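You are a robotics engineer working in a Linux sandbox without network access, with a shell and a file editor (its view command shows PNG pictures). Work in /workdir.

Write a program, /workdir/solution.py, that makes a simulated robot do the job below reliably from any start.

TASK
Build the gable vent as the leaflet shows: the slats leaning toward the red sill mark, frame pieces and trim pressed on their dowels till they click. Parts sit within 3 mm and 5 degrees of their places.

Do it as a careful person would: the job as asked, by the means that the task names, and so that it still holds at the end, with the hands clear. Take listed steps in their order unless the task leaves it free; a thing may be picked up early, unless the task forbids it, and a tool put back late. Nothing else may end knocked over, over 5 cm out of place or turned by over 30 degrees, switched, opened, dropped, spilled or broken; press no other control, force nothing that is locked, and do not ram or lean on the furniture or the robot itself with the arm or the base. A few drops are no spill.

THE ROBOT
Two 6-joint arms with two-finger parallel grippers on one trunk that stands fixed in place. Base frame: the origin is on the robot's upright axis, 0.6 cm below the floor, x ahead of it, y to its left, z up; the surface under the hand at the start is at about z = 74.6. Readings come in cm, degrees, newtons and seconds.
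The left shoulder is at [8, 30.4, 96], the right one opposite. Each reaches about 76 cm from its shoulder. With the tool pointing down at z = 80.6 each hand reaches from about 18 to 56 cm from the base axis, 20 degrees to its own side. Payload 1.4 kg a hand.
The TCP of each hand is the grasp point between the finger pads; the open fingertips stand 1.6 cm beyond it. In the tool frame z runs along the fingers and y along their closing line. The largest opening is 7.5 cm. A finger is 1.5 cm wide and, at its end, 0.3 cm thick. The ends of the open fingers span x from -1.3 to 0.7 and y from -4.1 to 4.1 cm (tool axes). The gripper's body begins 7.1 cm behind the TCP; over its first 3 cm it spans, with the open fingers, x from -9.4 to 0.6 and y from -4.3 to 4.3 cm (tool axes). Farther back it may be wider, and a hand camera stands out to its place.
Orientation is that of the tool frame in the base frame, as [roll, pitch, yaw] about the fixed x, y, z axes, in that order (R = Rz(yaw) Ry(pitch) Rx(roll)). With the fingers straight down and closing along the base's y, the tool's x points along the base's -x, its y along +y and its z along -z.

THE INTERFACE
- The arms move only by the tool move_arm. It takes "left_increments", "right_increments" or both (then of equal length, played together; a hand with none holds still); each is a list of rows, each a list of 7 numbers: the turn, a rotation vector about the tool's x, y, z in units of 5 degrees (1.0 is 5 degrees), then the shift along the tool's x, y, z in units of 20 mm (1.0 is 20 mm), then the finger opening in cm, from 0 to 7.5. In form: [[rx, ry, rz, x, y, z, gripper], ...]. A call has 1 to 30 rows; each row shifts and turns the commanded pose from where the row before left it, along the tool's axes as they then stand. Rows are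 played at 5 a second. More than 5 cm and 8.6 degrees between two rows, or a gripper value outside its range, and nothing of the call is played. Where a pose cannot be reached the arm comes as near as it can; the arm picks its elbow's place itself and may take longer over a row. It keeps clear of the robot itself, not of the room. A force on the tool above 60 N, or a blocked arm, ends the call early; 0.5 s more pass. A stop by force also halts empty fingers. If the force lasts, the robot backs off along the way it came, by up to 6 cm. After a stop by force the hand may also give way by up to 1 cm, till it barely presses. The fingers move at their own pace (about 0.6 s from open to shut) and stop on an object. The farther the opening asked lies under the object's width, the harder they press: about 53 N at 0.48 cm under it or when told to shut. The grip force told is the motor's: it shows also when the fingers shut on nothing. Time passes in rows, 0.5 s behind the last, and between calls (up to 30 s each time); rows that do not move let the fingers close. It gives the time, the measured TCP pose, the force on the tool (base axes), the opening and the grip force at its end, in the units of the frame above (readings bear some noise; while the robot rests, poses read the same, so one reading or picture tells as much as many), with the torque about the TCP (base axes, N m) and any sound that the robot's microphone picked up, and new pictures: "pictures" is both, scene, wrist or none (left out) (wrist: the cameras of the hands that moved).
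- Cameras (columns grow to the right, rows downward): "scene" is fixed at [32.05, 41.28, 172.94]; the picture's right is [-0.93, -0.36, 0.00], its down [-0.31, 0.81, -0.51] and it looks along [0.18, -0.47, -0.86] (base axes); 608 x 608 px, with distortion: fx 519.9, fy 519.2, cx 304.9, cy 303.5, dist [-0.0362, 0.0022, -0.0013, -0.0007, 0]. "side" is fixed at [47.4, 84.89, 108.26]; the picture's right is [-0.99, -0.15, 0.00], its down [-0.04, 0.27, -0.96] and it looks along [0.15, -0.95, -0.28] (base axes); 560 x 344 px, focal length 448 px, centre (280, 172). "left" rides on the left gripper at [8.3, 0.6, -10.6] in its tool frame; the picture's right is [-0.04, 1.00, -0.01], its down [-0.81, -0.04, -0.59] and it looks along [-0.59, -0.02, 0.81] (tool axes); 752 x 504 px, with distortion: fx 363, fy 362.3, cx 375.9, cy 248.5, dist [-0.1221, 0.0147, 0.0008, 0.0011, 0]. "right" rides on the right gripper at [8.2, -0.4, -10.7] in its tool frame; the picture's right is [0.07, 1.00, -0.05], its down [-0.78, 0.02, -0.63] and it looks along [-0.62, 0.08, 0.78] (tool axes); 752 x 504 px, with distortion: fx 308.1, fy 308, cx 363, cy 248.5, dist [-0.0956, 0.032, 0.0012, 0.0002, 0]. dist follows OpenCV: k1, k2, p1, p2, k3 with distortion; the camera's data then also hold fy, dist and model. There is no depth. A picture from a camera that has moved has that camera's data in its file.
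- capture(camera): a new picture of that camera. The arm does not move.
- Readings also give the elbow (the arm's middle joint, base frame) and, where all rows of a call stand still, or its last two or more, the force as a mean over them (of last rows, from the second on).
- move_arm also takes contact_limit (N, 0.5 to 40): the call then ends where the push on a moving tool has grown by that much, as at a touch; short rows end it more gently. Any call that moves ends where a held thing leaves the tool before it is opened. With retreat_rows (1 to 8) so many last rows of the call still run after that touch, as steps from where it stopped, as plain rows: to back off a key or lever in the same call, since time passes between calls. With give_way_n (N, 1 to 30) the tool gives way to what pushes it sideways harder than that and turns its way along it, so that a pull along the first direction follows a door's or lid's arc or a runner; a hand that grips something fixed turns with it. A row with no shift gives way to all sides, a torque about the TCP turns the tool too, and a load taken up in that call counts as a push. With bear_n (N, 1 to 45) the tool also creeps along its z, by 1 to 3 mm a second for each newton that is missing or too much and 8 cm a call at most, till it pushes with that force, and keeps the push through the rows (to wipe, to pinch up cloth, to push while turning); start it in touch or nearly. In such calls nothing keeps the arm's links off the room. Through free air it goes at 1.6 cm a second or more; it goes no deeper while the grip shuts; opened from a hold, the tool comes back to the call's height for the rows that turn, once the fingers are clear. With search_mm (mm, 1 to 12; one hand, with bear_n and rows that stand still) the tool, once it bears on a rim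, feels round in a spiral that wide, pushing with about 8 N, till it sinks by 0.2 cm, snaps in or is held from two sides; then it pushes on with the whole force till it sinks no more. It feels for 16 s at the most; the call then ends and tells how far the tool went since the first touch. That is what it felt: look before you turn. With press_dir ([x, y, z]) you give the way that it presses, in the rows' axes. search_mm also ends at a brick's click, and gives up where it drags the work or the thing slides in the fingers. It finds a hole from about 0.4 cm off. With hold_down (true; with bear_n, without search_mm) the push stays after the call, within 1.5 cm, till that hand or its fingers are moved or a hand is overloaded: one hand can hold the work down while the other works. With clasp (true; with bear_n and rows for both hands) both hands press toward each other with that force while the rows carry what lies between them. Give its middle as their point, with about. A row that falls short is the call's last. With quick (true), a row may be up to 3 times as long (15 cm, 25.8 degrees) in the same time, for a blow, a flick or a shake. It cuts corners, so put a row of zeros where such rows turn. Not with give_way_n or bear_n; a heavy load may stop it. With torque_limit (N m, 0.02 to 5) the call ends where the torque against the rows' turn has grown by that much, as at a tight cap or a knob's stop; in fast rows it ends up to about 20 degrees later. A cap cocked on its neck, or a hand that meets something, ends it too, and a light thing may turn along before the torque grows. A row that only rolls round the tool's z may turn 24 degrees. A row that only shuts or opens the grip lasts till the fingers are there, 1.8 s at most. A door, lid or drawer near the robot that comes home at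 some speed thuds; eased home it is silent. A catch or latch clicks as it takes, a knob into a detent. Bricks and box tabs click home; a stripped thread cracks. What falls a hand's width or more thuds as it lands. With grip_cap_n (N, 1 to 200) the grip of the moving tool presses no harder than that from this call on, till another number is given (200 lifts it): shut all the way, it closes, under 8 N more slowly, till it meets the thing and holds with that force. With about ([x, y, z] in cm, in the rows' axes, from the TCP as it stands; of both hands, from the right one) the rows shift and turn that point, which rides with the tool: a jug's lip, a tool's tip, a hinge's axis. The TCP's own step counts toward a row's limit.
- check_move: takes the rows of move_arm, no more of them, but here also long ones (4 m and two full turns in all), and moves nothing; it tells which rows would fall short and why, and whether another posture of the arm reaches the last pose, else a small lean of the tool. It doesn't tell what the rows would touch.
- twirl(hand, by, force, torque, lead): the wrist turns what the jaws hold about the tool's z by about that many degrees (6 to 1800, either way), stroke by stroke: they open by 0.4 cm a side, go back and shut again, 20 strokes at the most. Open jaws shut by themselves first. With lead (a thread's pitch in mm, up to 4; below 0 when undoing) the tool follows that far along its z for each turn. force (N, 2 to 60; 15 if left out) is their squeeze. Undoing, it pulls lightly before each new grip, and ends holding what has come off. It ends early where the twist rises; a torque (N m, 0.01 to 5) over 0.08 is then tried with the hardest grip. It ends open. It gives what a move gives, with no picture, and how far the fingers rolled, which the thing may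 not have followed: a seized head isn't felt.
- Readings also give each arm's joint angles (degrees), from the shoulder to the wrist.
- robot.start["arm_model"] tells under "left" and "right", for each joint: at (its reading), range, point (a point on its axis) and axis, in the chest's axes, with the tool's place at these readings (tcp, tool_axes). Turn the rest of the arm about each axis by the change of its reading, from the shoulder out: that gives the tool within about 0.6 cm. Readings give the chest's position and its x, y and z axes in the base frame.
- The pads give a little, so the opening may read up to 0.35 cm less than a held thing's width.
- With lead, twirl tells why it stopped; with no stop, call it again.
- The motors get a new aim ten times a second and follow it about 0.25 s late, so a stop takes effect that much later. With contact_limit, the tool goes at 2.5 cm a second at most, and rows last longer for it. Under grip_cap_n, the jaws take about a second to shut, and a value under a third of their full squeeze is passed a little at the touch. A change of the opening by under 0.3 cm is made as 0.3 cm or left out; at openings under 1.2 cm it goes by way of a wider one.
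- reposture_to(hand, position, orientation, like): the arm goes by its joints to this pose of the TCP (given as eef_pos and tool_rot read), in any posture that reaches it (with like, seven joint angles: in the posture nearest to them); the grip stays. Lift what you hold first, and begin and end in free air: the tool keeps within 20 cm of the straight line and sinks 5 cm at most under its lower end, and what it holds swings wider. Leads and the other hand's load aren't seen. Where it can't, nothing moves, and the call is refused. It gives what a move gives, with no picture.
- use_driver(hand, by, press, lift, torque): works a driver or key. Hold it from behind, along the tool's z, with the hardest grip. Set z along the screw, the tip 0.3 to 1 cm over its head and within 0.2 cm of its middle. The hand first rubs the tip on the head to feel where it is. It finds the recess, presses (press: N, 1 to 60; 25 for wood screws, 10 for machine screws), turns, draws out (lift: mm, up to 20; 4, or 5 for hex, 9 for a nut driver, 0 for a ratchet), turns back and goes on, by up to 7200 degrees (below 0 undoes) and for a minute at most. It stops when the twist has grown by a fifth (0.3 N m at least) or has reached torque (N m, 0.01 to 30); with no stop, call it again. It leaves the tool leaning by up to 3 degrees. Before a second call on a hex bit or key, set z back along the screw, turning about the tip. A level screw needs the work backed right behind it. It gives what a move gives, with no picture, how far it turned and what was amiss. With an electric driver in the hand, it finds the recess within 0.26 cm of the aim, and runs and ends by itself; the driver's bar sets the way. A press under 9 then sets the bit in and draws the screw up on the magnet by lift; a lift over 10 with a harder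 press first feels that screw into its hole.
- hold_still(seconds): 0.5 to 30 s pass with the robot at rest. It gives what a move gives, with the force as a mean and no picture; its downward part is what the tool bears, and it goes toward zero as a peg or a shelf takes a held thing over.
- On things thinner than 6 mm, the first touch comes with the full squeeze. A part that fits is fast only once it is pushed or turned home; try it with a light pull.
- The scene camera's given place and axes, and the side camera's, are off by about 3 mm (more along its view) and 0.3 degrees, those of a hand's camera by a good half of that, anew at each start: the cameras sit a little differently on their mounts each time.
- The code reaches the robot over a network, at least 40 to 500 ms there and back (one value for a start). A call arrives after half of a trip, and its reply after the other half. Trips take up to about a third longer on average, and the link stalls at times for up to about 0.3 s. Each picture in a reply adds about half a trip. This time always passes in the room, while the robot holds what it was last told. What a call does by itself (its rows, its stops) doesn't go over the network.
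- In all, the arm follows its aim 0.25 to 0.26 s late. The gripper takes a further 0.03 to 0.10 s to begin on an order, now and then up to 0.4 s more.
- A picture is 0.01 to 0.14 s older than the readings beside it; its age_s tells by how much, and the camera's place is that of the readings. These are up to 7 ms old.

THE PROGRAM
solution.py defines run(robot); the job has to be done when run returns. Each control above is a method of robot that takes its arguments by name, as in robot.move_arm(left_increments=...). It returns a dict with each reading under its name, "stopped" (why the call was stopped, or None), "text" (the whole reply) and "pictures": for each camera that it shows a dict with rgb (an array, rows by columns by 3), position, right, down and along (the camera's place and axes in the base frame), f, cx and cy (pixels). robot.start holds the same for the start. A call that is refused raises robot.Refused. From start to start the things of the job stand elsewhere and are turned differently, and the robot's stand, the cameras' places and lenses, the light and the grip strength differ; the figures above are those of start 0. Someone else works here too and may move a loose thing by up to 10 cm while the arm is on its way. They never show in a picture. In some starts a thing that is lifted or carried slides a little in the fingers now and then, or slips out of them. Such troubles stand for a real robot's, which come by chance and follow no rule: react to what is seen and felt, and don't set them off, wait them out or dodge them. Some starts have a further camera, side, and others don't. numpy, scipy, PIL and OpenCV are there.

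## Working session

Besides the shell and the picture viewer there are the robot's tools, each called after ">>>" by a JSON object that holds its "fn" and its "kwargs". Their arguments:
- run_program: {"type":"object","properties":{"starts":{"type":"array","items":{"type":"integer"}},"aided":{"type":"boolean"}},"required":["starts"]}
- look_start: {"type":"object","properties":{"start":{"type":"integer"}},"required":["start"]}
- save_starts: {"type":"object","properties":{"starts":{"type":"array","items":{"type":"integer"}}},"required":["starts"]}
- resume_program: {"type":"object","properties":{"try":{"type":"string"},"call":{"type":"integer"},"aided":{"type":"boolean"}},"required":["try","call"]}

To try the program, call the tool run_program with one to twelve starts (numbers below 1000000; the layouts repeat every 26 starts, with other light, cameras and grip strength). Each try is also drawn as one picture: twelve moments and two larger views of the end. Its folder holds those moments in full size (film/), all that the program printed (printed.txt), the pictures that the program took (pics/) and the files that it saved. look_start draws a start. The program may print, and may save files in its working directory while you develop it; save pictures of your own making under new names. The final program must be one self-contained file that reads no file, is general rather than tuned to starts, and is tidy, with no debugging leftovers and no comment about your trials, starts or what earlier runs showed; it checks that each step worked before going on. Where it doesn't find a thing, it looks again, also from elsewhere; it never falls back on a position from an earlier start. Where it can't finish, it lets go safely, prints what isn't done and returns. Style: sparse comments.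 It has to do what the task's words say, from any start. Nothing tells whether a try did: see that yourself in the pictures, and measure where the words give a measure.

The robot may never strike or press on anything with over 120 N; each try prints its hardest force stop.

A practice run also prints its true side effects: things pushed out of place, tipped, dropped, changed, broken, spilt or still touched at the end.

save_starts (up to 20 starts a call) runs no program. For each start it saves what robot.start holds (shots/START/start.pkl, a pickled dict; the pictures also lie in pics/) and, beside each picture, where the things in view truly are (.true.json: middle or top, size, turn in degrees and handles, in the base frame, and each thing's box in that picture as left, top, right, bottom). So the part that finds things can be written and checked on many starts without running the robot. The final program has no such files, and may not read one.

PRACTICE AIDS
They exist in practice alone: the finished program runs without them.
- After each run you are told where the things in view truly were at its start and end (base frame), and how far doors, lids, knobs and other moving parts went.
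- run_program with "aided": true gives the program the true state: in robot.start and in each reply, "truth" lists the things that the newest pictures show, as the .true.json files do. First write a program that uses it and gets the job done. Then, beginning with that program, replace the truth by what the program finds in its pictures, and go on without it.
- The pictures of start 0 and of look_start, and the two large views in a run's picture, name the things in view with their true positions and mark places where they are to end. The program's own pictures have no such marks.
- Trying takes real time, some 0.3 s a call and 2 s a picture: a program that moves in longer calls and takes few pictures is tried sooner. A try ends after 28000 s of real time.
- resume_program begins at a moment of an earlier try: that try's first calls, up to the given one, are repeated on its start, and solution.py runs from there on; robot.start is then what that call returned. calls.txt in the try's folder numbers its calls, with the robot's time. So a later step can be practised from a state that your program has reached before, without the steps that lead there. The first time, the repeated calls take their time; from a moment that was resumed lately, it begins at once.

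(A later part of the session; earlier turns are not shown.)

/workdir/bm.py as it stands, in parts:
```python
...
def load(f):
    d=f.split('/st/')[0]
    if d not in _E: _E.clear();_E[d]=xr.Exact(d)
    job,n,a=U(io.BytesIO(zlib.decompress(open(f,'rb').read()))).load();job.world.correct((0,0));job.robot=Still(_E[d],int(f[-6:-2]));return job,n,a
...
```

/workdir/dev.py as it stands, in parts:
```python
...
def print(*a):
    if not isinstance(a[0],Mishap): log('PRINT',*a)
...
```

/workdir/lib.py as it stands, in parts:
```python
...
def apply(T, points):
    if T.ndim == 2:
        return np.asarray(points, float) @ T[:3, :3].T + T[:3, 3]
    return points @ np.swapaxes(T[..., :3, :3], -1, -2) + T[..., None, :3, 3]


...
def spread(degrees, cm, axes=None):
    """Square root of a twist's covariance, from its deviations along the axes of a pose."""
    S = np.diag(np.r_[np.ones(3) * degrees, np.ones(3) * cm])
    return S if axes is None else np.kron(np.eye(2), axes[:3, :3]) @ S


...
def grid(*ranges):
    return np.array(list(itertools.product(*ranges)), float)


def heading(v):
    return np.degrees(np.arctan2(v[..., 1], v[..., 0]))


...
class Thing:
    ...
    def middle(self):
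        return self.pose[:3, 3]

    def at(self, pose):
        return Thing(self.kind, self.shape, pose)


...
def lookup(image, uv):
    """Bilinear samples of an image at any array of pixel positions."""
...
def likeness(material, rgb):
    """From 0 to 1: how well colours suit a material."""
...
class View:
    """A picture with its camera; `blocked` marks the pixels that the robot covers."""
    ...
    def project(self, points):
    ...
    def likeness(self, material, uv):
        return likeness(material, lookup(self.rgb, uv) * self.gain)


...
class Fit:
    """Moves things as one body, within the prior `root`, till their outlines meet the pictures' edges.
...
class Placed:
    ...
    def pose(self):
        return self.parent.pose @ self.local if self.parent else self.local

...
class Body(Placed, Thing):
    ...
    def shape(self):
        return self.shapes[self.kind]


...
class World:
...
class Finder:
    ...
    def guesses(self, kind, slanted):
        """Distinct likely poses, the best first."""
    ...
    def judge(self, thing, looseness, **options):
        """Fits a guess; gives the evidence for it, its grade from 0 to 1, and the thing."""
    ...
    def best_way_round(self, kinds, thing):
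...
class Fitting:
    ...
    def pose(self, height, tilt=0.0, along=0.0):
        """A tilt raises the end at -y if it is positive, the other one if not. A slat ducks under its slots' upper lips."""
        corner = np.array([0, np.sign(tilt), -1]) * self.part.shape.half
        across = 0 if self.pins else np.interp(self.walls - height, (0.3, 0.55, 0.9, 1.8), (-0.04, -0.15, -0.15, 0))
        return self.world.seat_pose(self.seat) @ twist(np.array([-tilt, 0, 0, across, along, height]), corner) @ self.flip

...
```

View /workdir/v/m.png

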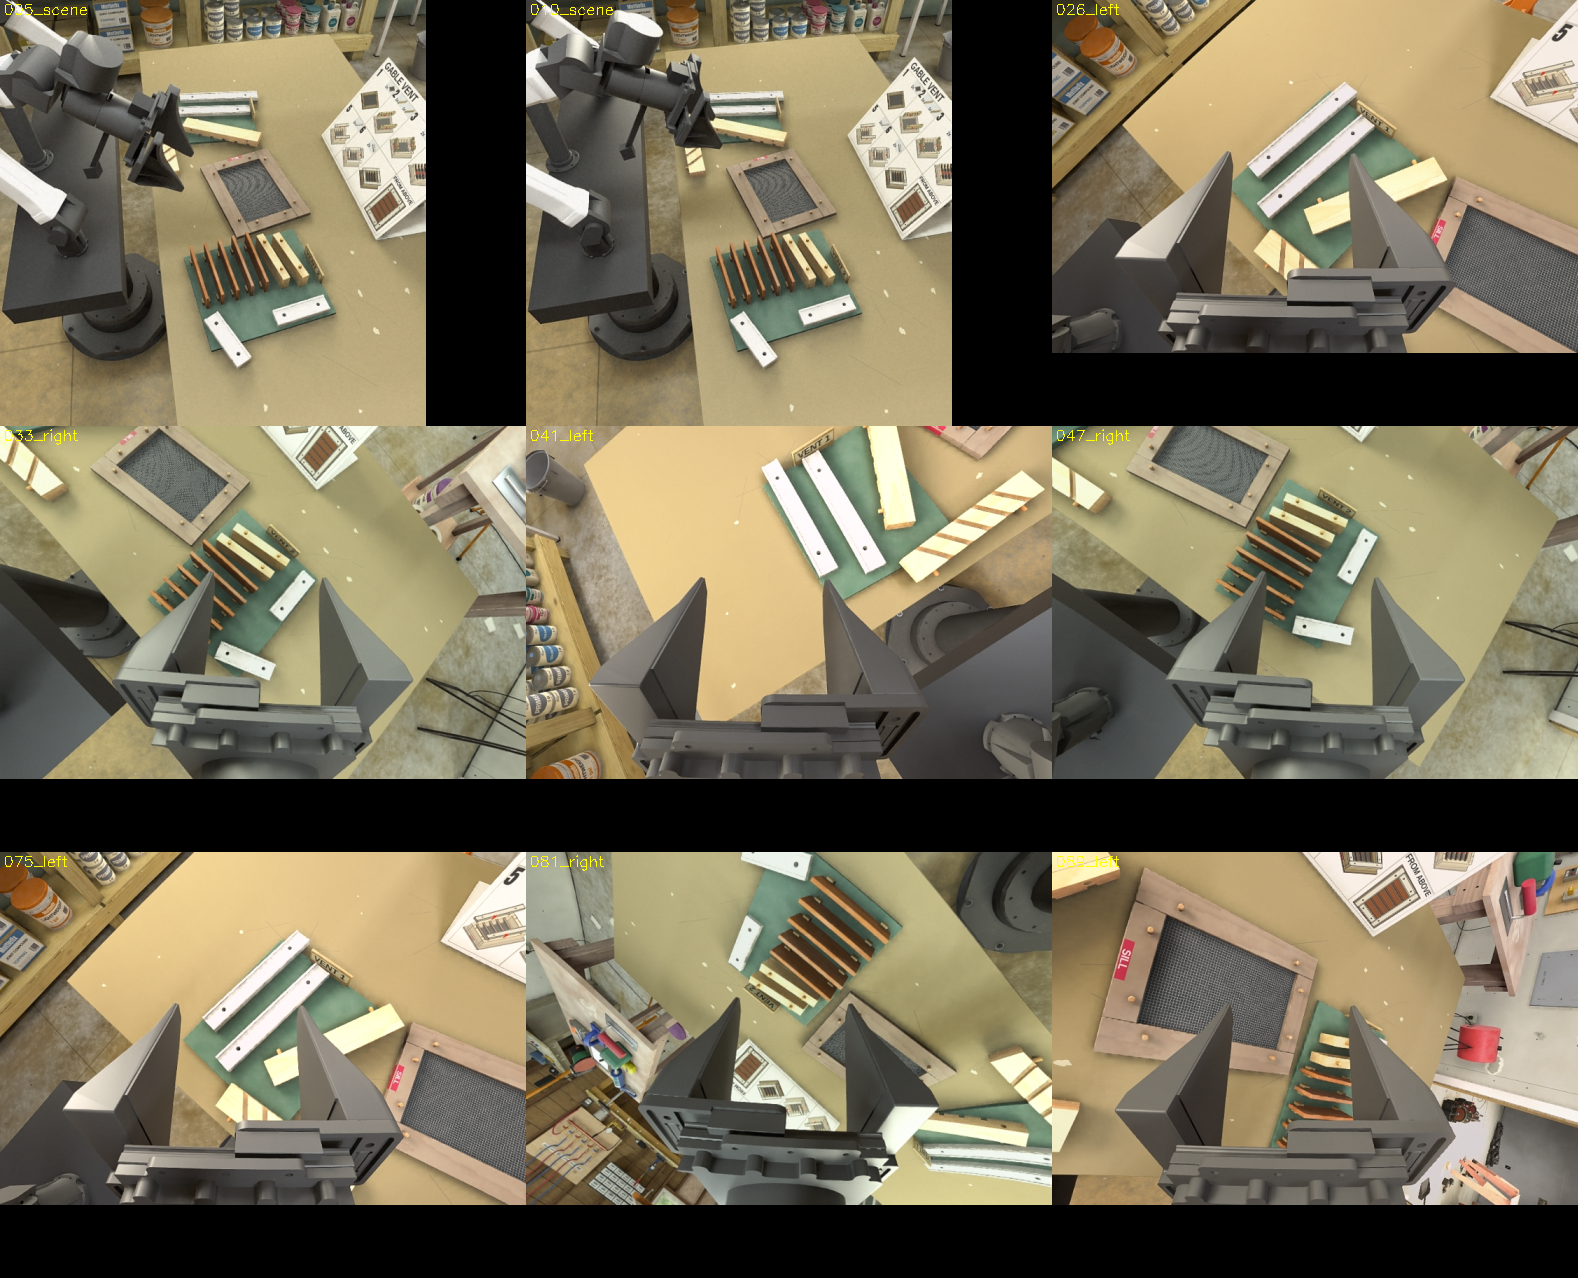

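>>> {"fn": "save_starts", "kwargs": {"starts": [419,500,501,502,503,504,505,506,507,508,509,510,511,512,513,514,515,516,517,518]}}

```text
shots/419: start.pkl, pics/000_scene.true.json, pics/000_right.true.json, pics/000_left.true.json, pics/000_side.true.json
shots/500: start.pkl, pics/000_scene.true.json, pics/000_right.true.json, pics/000_left.true.json, pics/000_side.true.json
shots/501: start.pkl, pics/000_scene.true.json, pics/000_right.true.json, pics/000_left.true.json, pics/000_side.true.json
shots/502: start.pkl, pics/000_scene.true.json, pics/000_right.true.json, pics/000_left.true.json, pics/000_side.true.json
shots/503: start.pkl, pics/000_scene.true.json, pics/000_right.true.json, pics/000_left.true.json, pics/000_side.true.json
shots/504: start.pkl, pics/000_scene.true.json, pics/000_right.true.json, pics/000_left.true.json, pics/000_side.true.json
shots/505: start.pkl, pics/000_scene.true.json, pics/000_right.true.json, pics/000_left.true.json, pics/000_side.true.json
shots/506: start.pkl, pics/000_scene.true.json, pics/000_right.true.json, pics/000_left.true.json, pics/000_side.true.json
shots/507: start.pkl, pics/000_scene.true.json, pics/000_right.true.json, pics/000_left.true.json, pics/000_side.true.json
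shots/508: start.pkl, pics/000_scene.true.json, pics/000_right.true.json, pics/000_left.true.json, pics/000_side.true.json
start 509: the simulator could not run this start; take another
shots/510: start.pkl, pics/000_scene.true.json, pics/000_right.true.json, pics/000_left.true.json, pics/000_side.true.json
shots/511: start.pkl, pics/000_scene.true.json, pics/000_right.true.json, pics/000_left.true.json, pics/000_side.true.json
shots/512: start.pkl, pics/000_scene.true.json, pics/000_right.true.json, pics/000_left.true.json, pics/000_side.true.json
shots/513: start.pkl, pics/000_scene.true.json, pics/000_right.true.json, pics/000_left.true.json, pics/000_side.true.json
shots/514: start.pkl, pics/000_scene.true.json, pics/000_right.true.json, pics/000_left.true.json, pics/000_side.true.json
shots/515: start.pkl, pics/000_scene.true.json, pics/000_right.true.json, pics/000_left.true.json, pics/000_side.true.json
shots/516: start.pkl, pics/000_scene.true.json, pics/000_right.true.json, pics/000_left.true.json, pics/000_side.true.json
shots/517: start.pkl, pics/000_scene.true.json, pics/000_right.true.json, pics/000_left.true.json, pics/000_side.true.json
shots/518: start.pkl, pics/000_scene.true.json, pics/000_right.true.json, pics/000_left.true.json, pics/000_side.true.json
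```

```bash
cd /workdir && ls shots | tr '\n' ' '; cat runs/047_start419/pics/005_scene.json | head -c 600; cat > ff.py <<'E'
# frame finding on a plain picture
import sys,json,pickle,glob
from lib import *
def pic(f):
    p=json.load(open(f[:-4]+'.json'));p['rgb']=cv2.imread(f)[...,::-1];return p
if __name__=='__main__':
  st=pickle.load(open('shots/419/start.pkl','rb'))
  for n in ('005_scene','010_scene','033_right','047_right','026_left'):
    w=World(st);v=View(pic(f'runs/047_start419/pics/{n}.png'));F=Finder(w,[v]);print(n)
    for p in list(F.guesses('frame',False))[:5]:
        e,g,t=F.judge(w.frame.at(p),1,draws=600,spacing=9);g2,t2=F.best_way_round({'frame'},t)
        fit=Fit([v],[t2],[],spread(.1,.1))
        L=[(m,v.likeness(m,v.project(apply(t2.pose,P*t2.shape.half))).mean().round(2),lookup(v.rgb,v.project(apply(t2.pose,P*t2.shape.half))).mean(0).round()) for m,P,_ in t2.shape.patches+[('pine',grid((-.85,.85),np.linspace(-.5,.5,5),[1]),0)]]
        print(p[:2,3].round(1),round(heading(p[:2,0])),round(g,2),round(g2,2),t2.middle.round(1),round(heading(t2.pose[:2,0])),round(fit.quality,2),*[f'{a} {b:.2f} {c}' for a,b,c in L])
E
python3 ff.py
```

```text
0 1 10 11 12 13 14 15 16 17 18 19 2 20 21 22 23 24 25 26 27 28 29 3 30 31 4 419 5 500 501 502 503 504 505 506 507 508 510 511 512 513 514 515 516 517 518 54 6 60 7 77 79 8 9 {"position": [29.33, -87.45, 160.83], "right": [0.9804, -0.1968, 0.0], "down": [-0.1533, -0.7637, -0.6271], "along": [0.1234, 0.6149, -0.7789], "f": 586.2, "cx": 322.2, "cy": 305.2, "fy": 584.7, "dist": [-0.0553, 0.0058, -0.0, 0.0006, 0], "model": "radial", "age_s": 0.033}005_scene
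[ 52.4 -12.5] 11 0.06 0.34 [ 52.1 -12.7  75.1] -169 0.77 screen 0.98 [98. 98. 93.] red 0.16 [211. 156. 146.] pine 1.00 [178. 158. 132.]
[ 52.3 -13.4] 11 0.06 0.34 [ 52.1 -12.7  75.1] -169 0.77 screen 0.98 [98. 98. 93.] red 0.17 [211. 156. 146.] pine 1.00 [178. 158. 132.]
[  8.6 -27.6] -179 0.01 0.01 [  8.5 -27.1  75.1] 0 0.18 screen 1.00 [74. 73. 71.] red 0.00 [39. 34. 30.] pine 0.49 [87. 82. 70.]
[ 51.4 -13.2] 11 0.05 0.35 [ 52.1 -12.7  75.1] -169 0.77 screen 0.98 [98. 98. 93.] red 0.17 [211. 155. 146.] pine 1.00 [178. 158. 132.]
[  8.5 -31.2] -179 0.01 0.01 [  8.5 -30.9  75.1] 180 0.16 screen 1.00 [69. 68. 65.] red 0.00 [71. 70. 65.] pine 0.52 [81. 78. 69.]
010_scene
[ 52.4 -12.8] 11 0.05 0.38 [ 52.1 -12.7  75.1] -169 0.76 screen 1.00 [94. 94. 89.] red 0.19 [210. 153. 144.] pine 1.00 [169. 149. 124.]
[ 52.2 -11.9] 11 0.06 0.38 [ 52.1 -12.7  75.1] -169 0.76 screen 1.00 [94. 94. 89.] red 0.19 [210. 153. 144.] pine 1.00 [169. 149. 124.]
[ 51.5 -13.2] 11 0.05 0.38 [ 52.1 -12.7  75.1] -169 0.76 screen 1.00 [94. 94. 89.] red 0.19 [210. 153. 144.] pine 1.00 [169. 149. 124.]
[ 51.4 -12.2] -169 0.37 0.38 [ 52.1 -12.7  75.1] -169 0.76 screen 1.00 [94. 94. 89.] red 0.19 [210. 153. 144.] pine 1.00 [169. 149. 124.]
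[  8.6 -27.3] -179 0.02 0.02 [  8.7 -27.2  75.1] 180 0.21 screen 1.00 [74. 74. 71.] red 0.00 [82. 80. 76.] pine 0.54 [83. 79. 67.]
033_right
[ 51.2 -11.2] -168 0.43 0.42 [ 51.3 -12.   75.1] -168 0.73 screen 0.97 [ 99. 104.  99.] red 0.22 [220. 161. 155.] pine 1.00 [194. 181. 148.]
[ 51.9 -12.2] 12 0.05 0.42 [ 51.2 -12.   75.1] -168 0.71 screen 0.97 [ 99. 104.  99.] red 0.22 [219. 161. 155.] pine 1.00 [194. 181. 148.]
[ 22.7 -67.2] -140 0.01 0.01 [ 22.7 -66.7  75.1] 40 0.15 screen 0.88 [84. 87. 81.] red 0.00 [77. 81. 77.] pine 0.87 [85. 87. 78.]
[ 28.8 -74.4] -141 0.01 0.01 [ 28.9 -74.3  75.1] 40 0.14 screen 0.92 [86. 89. 84.] red 0.00 [106. 108. 101.] pine 0.70 [112. 115. 106.]
[ 21.9 -66.3] -140 0.01 0.01 [ 22.1 -66.4  75.1] 40 0.12 screen 0.84 [91. 93. 86.] red 0.00 [76. 80. 76.] pine 0.85 [82. 84. 75.]
047_right
[ 51.6 -11.6] 12 0.05 0.49 [ 51.2 -12.2  75.1] -169 0.79 screen 0.95 [102. 107. 102.] red 0.14 [218. 171. 162.] pine 0.92 [181. 169. 140.]
[ 14.7 -68.9] -151 0.01 0.01 [ 14.8 -69.2  75.1] 29 0.17 screen 0.91 [88. 92. 86.] red 0.00 [110. 113. 106.] pine 0.76 [102. 104.  95.]
[ 11.2 -62.6] -151 0.01 0.01 [ 11.3 -62.5  75.1] 29 0.12 screen 0.86 [88. 91. 83.] red 0.00 [76. 80. 77.] pine 0.89 [82. 84. 75.]
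[ 55.9 -14.3] 101 0.25 0.23 [ 55.6 -14.4  75.1] 101 0.35 screen 0.62 [131. 130. 114.] red 0.00 [180. 171. 122.] pine 0.77 [138. 133. 113.]
[ 11.6 -63.4] -151 0.01 0.01 [ 11.7 -63.4  75.1] 29 0.1 screen 0.89 [85. 88. 82.] red 0.00 [81. 85. 81.] pine 0.84 [84. 86. 77.]
026_left
[ 50.5 -10. ] 12 0.2 0.43 [49.8 -9.2 75.1] -170 0.43 screen 1.00 [92. 91. 90.] red 0.63 [212. 111. 125.] pine 1.00 [192. 163. 136.]
[18.3  6.7] -138 0.04 0.1 [18.8  6.6 75.1] 42 0.15 screen 1.00 [59. 56. 54.] red 0.00 [86. 84. 81.] pine 0.27 [67. 64. 61.]
[ 51.2 -13.4] 10 0.11 0.09 [ 50.3 -13.2  75.1] 10 0.16 screen 0.98 [101. 100.  99.] red 0.00 [78. 77. 75.] pine 0.80 [167. 144. 122.]
[19.1  5.8] -138 0.04 0.09 [18.8  6.1 75.1] 42 0.14 screen 1.00 [60. 57. 56.] red 0.00 [91. 89. 86.] pine 0.21 [68. 66. 64.]
[13.1 12.5] -139 0.05 0.09 [12.3 12.2 75.1] 39 0.19 screen 0.95 [52. 48. 46.] red 0.00 [69. 68. 65.] pine 0.51 [98. 93. 88.]
```

```bash
cd /workdir && md5sum solution.py /tmp/final_ctx13_a.py && wc -l src/*.py solution.py && cat ff.py && grep -n "red" src/*.py | grep -v -i "covered\|ordered\|measured\|ignored\|centred\|shared\|required\|preferred" | head -50
```

```text
8836244c043e73b9293307b04e93fbf6  solution.py
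8836244c043e73b9293307b04e93fbf6  /tmp/final_ctx13_a.py
   174 src/a_geometry.py
   188 src/b_shapes.py
   262 src/c_vision.py
   238 src/d_arm.py
   204 src/e_world.py
   232 src/f_finding.py
   555 src/g_plan.py
   136 src/h_motion.py
   118 src/i_survey.py
   430 src/j_job.py
  2535 solution.py
  5072 total
# frame finding on a plain picture
import sys,json,pickle,glob
from lib import *
def pic(f):
    p=json.load(open(f[:-4]+'.json'));p['rgb']=cv2.imread(f)[...,::-1];return p
if __name__=='__main__':
  st=pickle.load(open('shots/419/start.pkl','rb'))
  for n in ('005_scene','010_scene','033_right','047_right','026_left'):
    w=World(st);v=View(pic(f'runs/047_start419/pics/{n}.png'));F=Finder(w,[v]);print(n)
    for p in list(F.guesses('frame',False))[:5]:
        e,g,t=F.judge(w.frame.at(p),1,draws=600,spacing=9);g2,t2=F.best_way_round({'frame'},t)
        fit=Fit([v],[t2],[],spread(.1,.1))
        L=[(m,v.likeness(m,v.project(apply(t2.pose,P*t2.shape.half))).mean().round(2),lookup(v.rgb,v.project(apply(t2.pose,P*t2.shape.half))).mean(0).round()) for m,P,_ in t2.shape.patches+[('pine',grid((-.85,.85),np.linspace(-.5,.5,5),[1]),0)]]
        print(p[:2,3].round(1),round(heading(p[:2,0])),round(g,2),round(g2,2),t2.middle.round(1),round(heading(t2.pose[:2,0])),round(fit.quality,2),*[f'{a} {b:.2f} {c}' for a,b,c in L])
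src/b_shapes.py:32:    def box(self, centre, half, skip=lambda middle: False, coloured=True):
src/b_shapes.py:40:                self.edge(*ends, -s * u * coloured, -t * v * coloured)
src/b_shapes.py:84:                 ("red", grid(np.linspace(-0.9, 0.9, 12) * mark, [-(inner + outer) / 2], [t]) / FRAME, 0.4)]
src/b_shapes.py:142:    s.box((0, BOARD[1] - SIGN[1], BOARD[2] + SIGN[2]), SIGN, coloured=False)
src/c_vision.py:19:    red, yellow, glare = r - g, g - b, ramp(rgb[..., 0], 215, 250)
src/c_vision.py:21:        return np.ones_like(red)
src/c_vision.py:23:        return ramp(red, -0.02, -0.1)
src/c_vision.py:25:        return ramp(rgb[..., 1], 170, 110) * ramp(abs(red), 0.25, 0.14) * ramp(yellow, 0.25, 0.12)
src/c_vision.py:26:    if material == "red":
src/c_vision.py:27:        return ramp(red, 0.3, 0.55)
src/c_vision.py:29:        return ramp(red - 0.25 * yellow, 0.1, 0.2)
src/c_vision.py:32:        return ramp(abs(red) - 0.08 * shade, 0.17, 0.11) * ramp(yellow - 0.12 * shade, 0.17, 0.08) * ramp(rgb[..., 1], 35, 70)
src/c_vision.py:33:    return ramp(red, -0.1, -0.02) * ramp(red, 0.38, 0.27) * ramp(yellow + 0.05 * glare, 0.02, 0.09)
src/c_vision.py:195:        sums = np.add.reduceat(rows.T * w, self.firsts, 1)
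src/c_vision.py:196:        both = (rows.T * w) @ rows - sums / (np.add.reduceat(w, self.firsts) + LINE_ERROR ** -2) @ sums.T
src/e_world.py:173:        """Turns the bare frame's believed pose round if the red mark shows at its other end."""
src/e_world.py:175:        here, there = (sum(view.likeness("red", view.project(mark)) @ view.sees(mark, others) for view in views)
src/g_plan.py:126:        self.tool, self.squared = handle.tools(x[None])[0], handle.tools(x[None], 0)[0]
src/j_job.py:39:    def entered(self):
src/j_job.py:83:                    if fitting.entered():
src/j_job.py:96:        arm.opening, planned, skew = grasp.opening, part.middle, apart(grasp.tool, grasp.squared)[1]
src/j_job.py:127:        part.put(arm.pose @ shift(offset) @ inv(grasp.squared), np.array((0.7, 2, 0.7)) + skew / 4,
src/j_job.py:395:        if not fitting.entered():
```

```bash
cd /workdir && cat src/b_shapes.py
```

```text
# ---------------------------------------------------------------- the kit, at its nominal size

FRAME, WINDOW, WINDOW_DEPTH = (10.99, 14.0, 0.555), (6.95, 10.61), 0.82
SILL_MARK = (2.335, 12.845, 13.81)
JAMB, RAIL, SLAT = (1.12, 12.625, 2.325), (0.928, 6.854, 2.325), (0.36, 7.36, 2.5)
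LONG_TRIM, SHORT_TRIM, BEAD = (1.86, 13.56, 0.725), (1.86, 6.395, 0.725), (0.37, 0.25)
BOARD, SIGN = (12.61, 14.95, 0.374), (4.62, 0.24, 1.95)
JAMB_DOWEL, RAIL_DOWEL, JAMB_INSET = (8.32, 9.37), (4.21, 11.71), 0.288
DOWEL_RADIUS, DOWEL_HEIGHT, DOWEL_CHAMFER, HOLE_RADIUS = 0.35, 1.0, 0.12, 0.384
SLOT_PITCH, SLOT_DEPTH, SLOT_HALF, SLOT_FLARE, LEAN = 4.024, 0.58, 0.503, 0.178, 35.0
KIT = {"frame": 1, "board": 2, "left jamb": 1, "right jamb": 1, "rail": 2, "slat": 5, "long trim": 2, "short trim": 2}
CORNERS = grid((-1, 1), (-1, 1), (-1, 1))


class Shape:
    """The boxes that a thing fills and the edges that it shows. x runs across it, y along it, z up."""

    def __init__(self, material, half, flips=""):
        self.material, self.half = material, np.array(half, float)
        self.flips = np.array([np.eye(4)] + [turn(axis, 180) for axis in flips])
        self.boxes, self.dowels, self.holes, self.samples = [], [], [], []
        # Which material shows where, in units of half, and what share of it is enough.
        self.patches = [(material, grid((-0.7, 0, 0.7), np.linspace(-0.92, 0.92, 9), (-0.6, 0.6)), 0.85)]

    def edge(self, a, b, face=(0, 0, 0), other_face=(0, 0, 0), weight=1.0):
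        a, b = np.array(a, float), np.array(b, float)
        length = norm(b - a)
        n = max(1, int(length / 0.25))
        self.samples.append([[*(a + t * (b - a)), *((b - a) / n), *face, *other_face, weight, min(t, 1 - t) * length]
                             for t in (np.arange(n) + 0.5) / n])

    def box(self, centre, half, skip=lambda middle: False, coloured=True):
        centre, half = np.array(centre, float), np.array(half, float)
        self.boxes.append([centre, half])
        for k, s, t in itertools.product(range(3), (-1, 1), (-1, 1)):
            along, u, v = np.roll(np.eye(3), -k, 0)
            middle = s * u + t * v
            if not skip(middle):
                ends = (centre + (middle + end * along) * half for end in (-1, 1))
                self.edge(*ends, -s * u * coloured, -t * v * coloured)

    def hole(self, centre):
        self.holes.append(centre)
        self.samples.append([[*(centre + HOLE_RADIUS * out), *(np.cross(Z, out) * 0.2), *out, 0, 0, 0, 2.5, 0.08]
                             for out in turn("z", range(0, 360, 30))[:, :3, 0]])

    def finish(self):
        s, self.lines = np.vstack(self.samples), np.concatenate([[k] * len(run) for k, run in enumerate(self.samples)])
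        self.points, self.steps, self.faces = s[:, :3], s[:, 3:6], s[:, 6:12].reshape(-1, 2, 3)
        self.weights, self.room = s[:, 12], s[:, 13]
        self.boxes = np.array(self.boxes)
        self.dowels, self.holes = (np.reshape(p, (-1, 3)) for p in (self.dowels, self.holes))
        a = np.radians(np.arange(0, 360, 15))
        rings = [(DOWEL_RADIUS, 0), (DOWEL_RADIUS, DOWEL_HEIGHT - 2 * DOWEL_CHAMFER),
                 (DOWEL_RADIUS - DOWEL_CHAMFER, DOWEL_HEIGHT)]
        self.dowel_rings = np.array([np.c_[r * np.cos(a), r * np.sin(a), 0 * a + z] for r, z in rings])
        pin = np.array([DOWEL_RADIUS, DOWEL_RADIUS, DOWEL_HEIGHT / 2])
        self.solids = np.array([*self.boxes, *([p + pin * Z, pin] for p in self.dowels)])
        skin = grid(*(np.linspace(-1, 1, int(h / 0.7) + 2) for h in self.half))
        self.hull = np.vstack([skin[(abs(skin) == 1).sum(1) > 1] * self.half, self.dowels + DOWEL_HEIGHT * Z])
        return self

    def scaled(self, size):
        shape = copy.copy(self)
        for name in ("half", "points", "steps", "room", "boxes", "dowels", "holes", "dowel_rings", "solids", "hull"):
            setattr(shape, name, getattr(self, name) * size)
        return shape


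def frame_shape():
    (w, l, t), (ww, wl), (mark, inner, outer) = FRAME, WINDOW, SILL_MARK
    s = Shape("pine", FRAME)
    s.box((0, 0, 0), FRAME)
    s.boxes = [[(0, 0, -WINDOW_DEPTH / 2), (ww, wl, t - WINDOW_DEPTH / 2)]]
    for k in (-1, 1):
        s.boxes += [[(k * (w + ww) / 2, 0, 0), ((w - ww) / 2, l, t)], [(0, k * (l + wl) / 2, 0), (ww, (l - wl) / 2, t)]]
        for a, b, out in (((k * ww, -wl), (k * ww, wl), k * X), ((-ww, k * wl), (ww, k * wl), k * Y)):
            s.edge((*a, t), (*b, t), out)
            s.edge((*a, t - WINDOW_DEPTH), (*b, t - WINDOW_DEPTH), weight=0.3)
        s.dowels += [(k * x, j * y, t) for x, y in (JAMB_DOWEL, RAIL_DOWEL) for j in (-1, 1)]
        s.edge((k * mark, -inner, t), (k * mark, -outer, t), k * X, weight=2)
    s.edge((-mark, -inner, t), (mark, -inner, t), Y, weight=2)
    s.patches = [("screen", grid(np.linspace(-0.8, 0.8, 4) * ww, np.linspace(-0.85, 0.85, 6) * wl, [0]) / FRAME, 0.7),
                 ("red", grid(np.linspace(-0.9, 0.9, 12) * mark, [-(inner + outer) / 2], [t]) / FRAME, 0.4)]
    return s.finish()


def jamb_shape(inward):
    t, l, h = JAMB
    s = Shape("pine", JAMB)
    s.box((0, 0, 0), JAMB, skip=lambda m: m[0] == inward and m[2] != 0)
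    x, floor, slope, back = inward * t, inward * (t - SLOT_DEPTH), np.tan(np.radians(LEAN)), -inward * X
    top, bottom = [-l], [-l]
    for y in SLOT_PITCH * np.arange(-2, 3):
        for k in (-1, 1):
            wall = y + k * SLOT_HALF
            top.append(wall - h * slope + k * SLOT_FLARE)
            bottom.append(wall + h * slope)
            s.edge((x, bottom[-1], -h), (x, wall - (h - 0.8) * slope, h - 0.8), k * Y)
            s.edge((x, top[-1], h), (floor, top[-1], h), k * Y)
        s.edge((floor, top[-2], h), (floor, top[-1], h), back)
    for ends, z in ((top + [l], h), (bottom + [l], -h)):
        for a, b in zip(ends[::2], ends[1::2]):
            s.edge((x, a, z), (x, b, z), back, -np.sign(z) * Z)
    for k in (-1, 1):
        s.dowels.append((-inward * JAMB_INSET, k * JAMB_DOWEL[1], h))
        s.hole((-inward * JAMB_INSET, k * JAMB_DOWEL[1], -h))
    return s.finish()


def rail_shape():
    s = Shape("pine", RAIL, "z")
    s.box((0, 0, 0), RAIL)
    for k in (-1, 1):
        s.dowels.append((0, k * RAIL_DOWEL[0], RAIL[2]))
        s.hole((0, k * RAIL_DOWEL[0], -RAIL[2]))
    return s.finish()


def slat_shape():
    s = Shape("cedar", SLAT, "zxy")
    s.box((0, 0, 0), SLAT)
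    return s.finish()


def trim_shape(half, hole):
    (w, l, h), inner, bead = half, half[0] - BEAD[0], BEAD[1]
    s = Shape("white", half, "z")
    s.box((0, 0, -bead / 2), (w, l, h - bead / 2), skip=lambda m: m[2] == 1)
    for k in (-1, 1):
        s.boxes.append([(k * (w + inner) / 2, 0, h - bead / 2), ((w - inner) / 2, l, bead / 2)])
        s.edge((k * w, -l, h), (k * w, l, h), -k * X, -Z)
        s.edge((-inner, k * l, h - bead), (inner, k * l, h - bead), -k * Y, -Z)
    for z, k in itertools.product((-h, h - bead), (-1, 1)):
        s.hole((0, k * hole, z))
    return s.finish()


def board_shape():
    s = Shape("green", BOARD)
    s.box((0, 0, 0), BOARD)
    s.box((0, BOARD[1] - SIGN[1], BOARD[2] + SIGN[2]), SIGN, coloured=False)
    s.patches = [("green", grid(*[np.linspace(-0.93, 0.93, 9)] * 2, [1]), 0.3)]
    return s.finish()


SHAPES = {"frame": frame_shape(), "board": board_shape(), "left jamb": jamb_shape(1), "right jamb": jamb_shape(-1),
          "rail": rail_shape(), "slat": slat_shape(), "long trim": trim_shape(LONG_TRIM, JAMB_DOWEL[1]),
          "short trim": trim_shape(SHORT_TRIM, RAIL_DOWEL[0])}


class Seat:
    """A part's place on the frame, whose sill is at -y."""

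    def __init__(self, name, kind, place, attitude=np.eye(4)):
        self.name, self.kind, self.place, self.attitude, self.part = name, kind, np.array(place), attitude, None

    def local(self, size):
        return shift(self.place * size) @ self.attitude


def leaflet():
    low, high = FRAME[2] + JAMB[2], FRAME[2] + 2 * JAMB[2] + LONG_TRIM[2]
    across, sides, ends = turn("z", 90), (("left", -1), ("right", 1)), (("head", 1), ("sill", -1))
    return [*(Seat(f"{n} jamb", f"{n} jamb", (k * (JAMB_DOWEL[0] - JAMB_INSET), 0, low)) for n, k in sides),
            *(Seat(f"{n} rail", "rail", (0, k * RAIL_DOWEL[1], low), across) for n, k in ends),
            *(Seat(f"slat {k + 3}", "slat", (0, k * SLOT_PITCH, low), turn("x", LEAN) @ across) for k in range(2, -3, -1)),
            *(Seat(f"{n} trim", "long trim", (k * JAMB_DOWEL[0], 0, high)) for n, k in sides),
            *(Seat(f"{n} trim", "short trim", (0, k * RAIL_DOWEL[1], high), across) for n, k in ends)]


class Thing:
    def __init__(self, kind, shape, pose):
        self.kind, self.shape, self.pose = kind, shape, pose

    @property
    def middle(self):
        return self.pose[:3, 3]

    def at(self, pose):
        return Thing(self.kind, self.shape, pose)


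def box_distance(points, solids):
    out = abs(points[..., None, :] - solids[:, 0]) - solids[:, 1]
    return (norm(np.maximum(out, 0)) + np.minimum(out.max(-1), 0)).min(-1)
```

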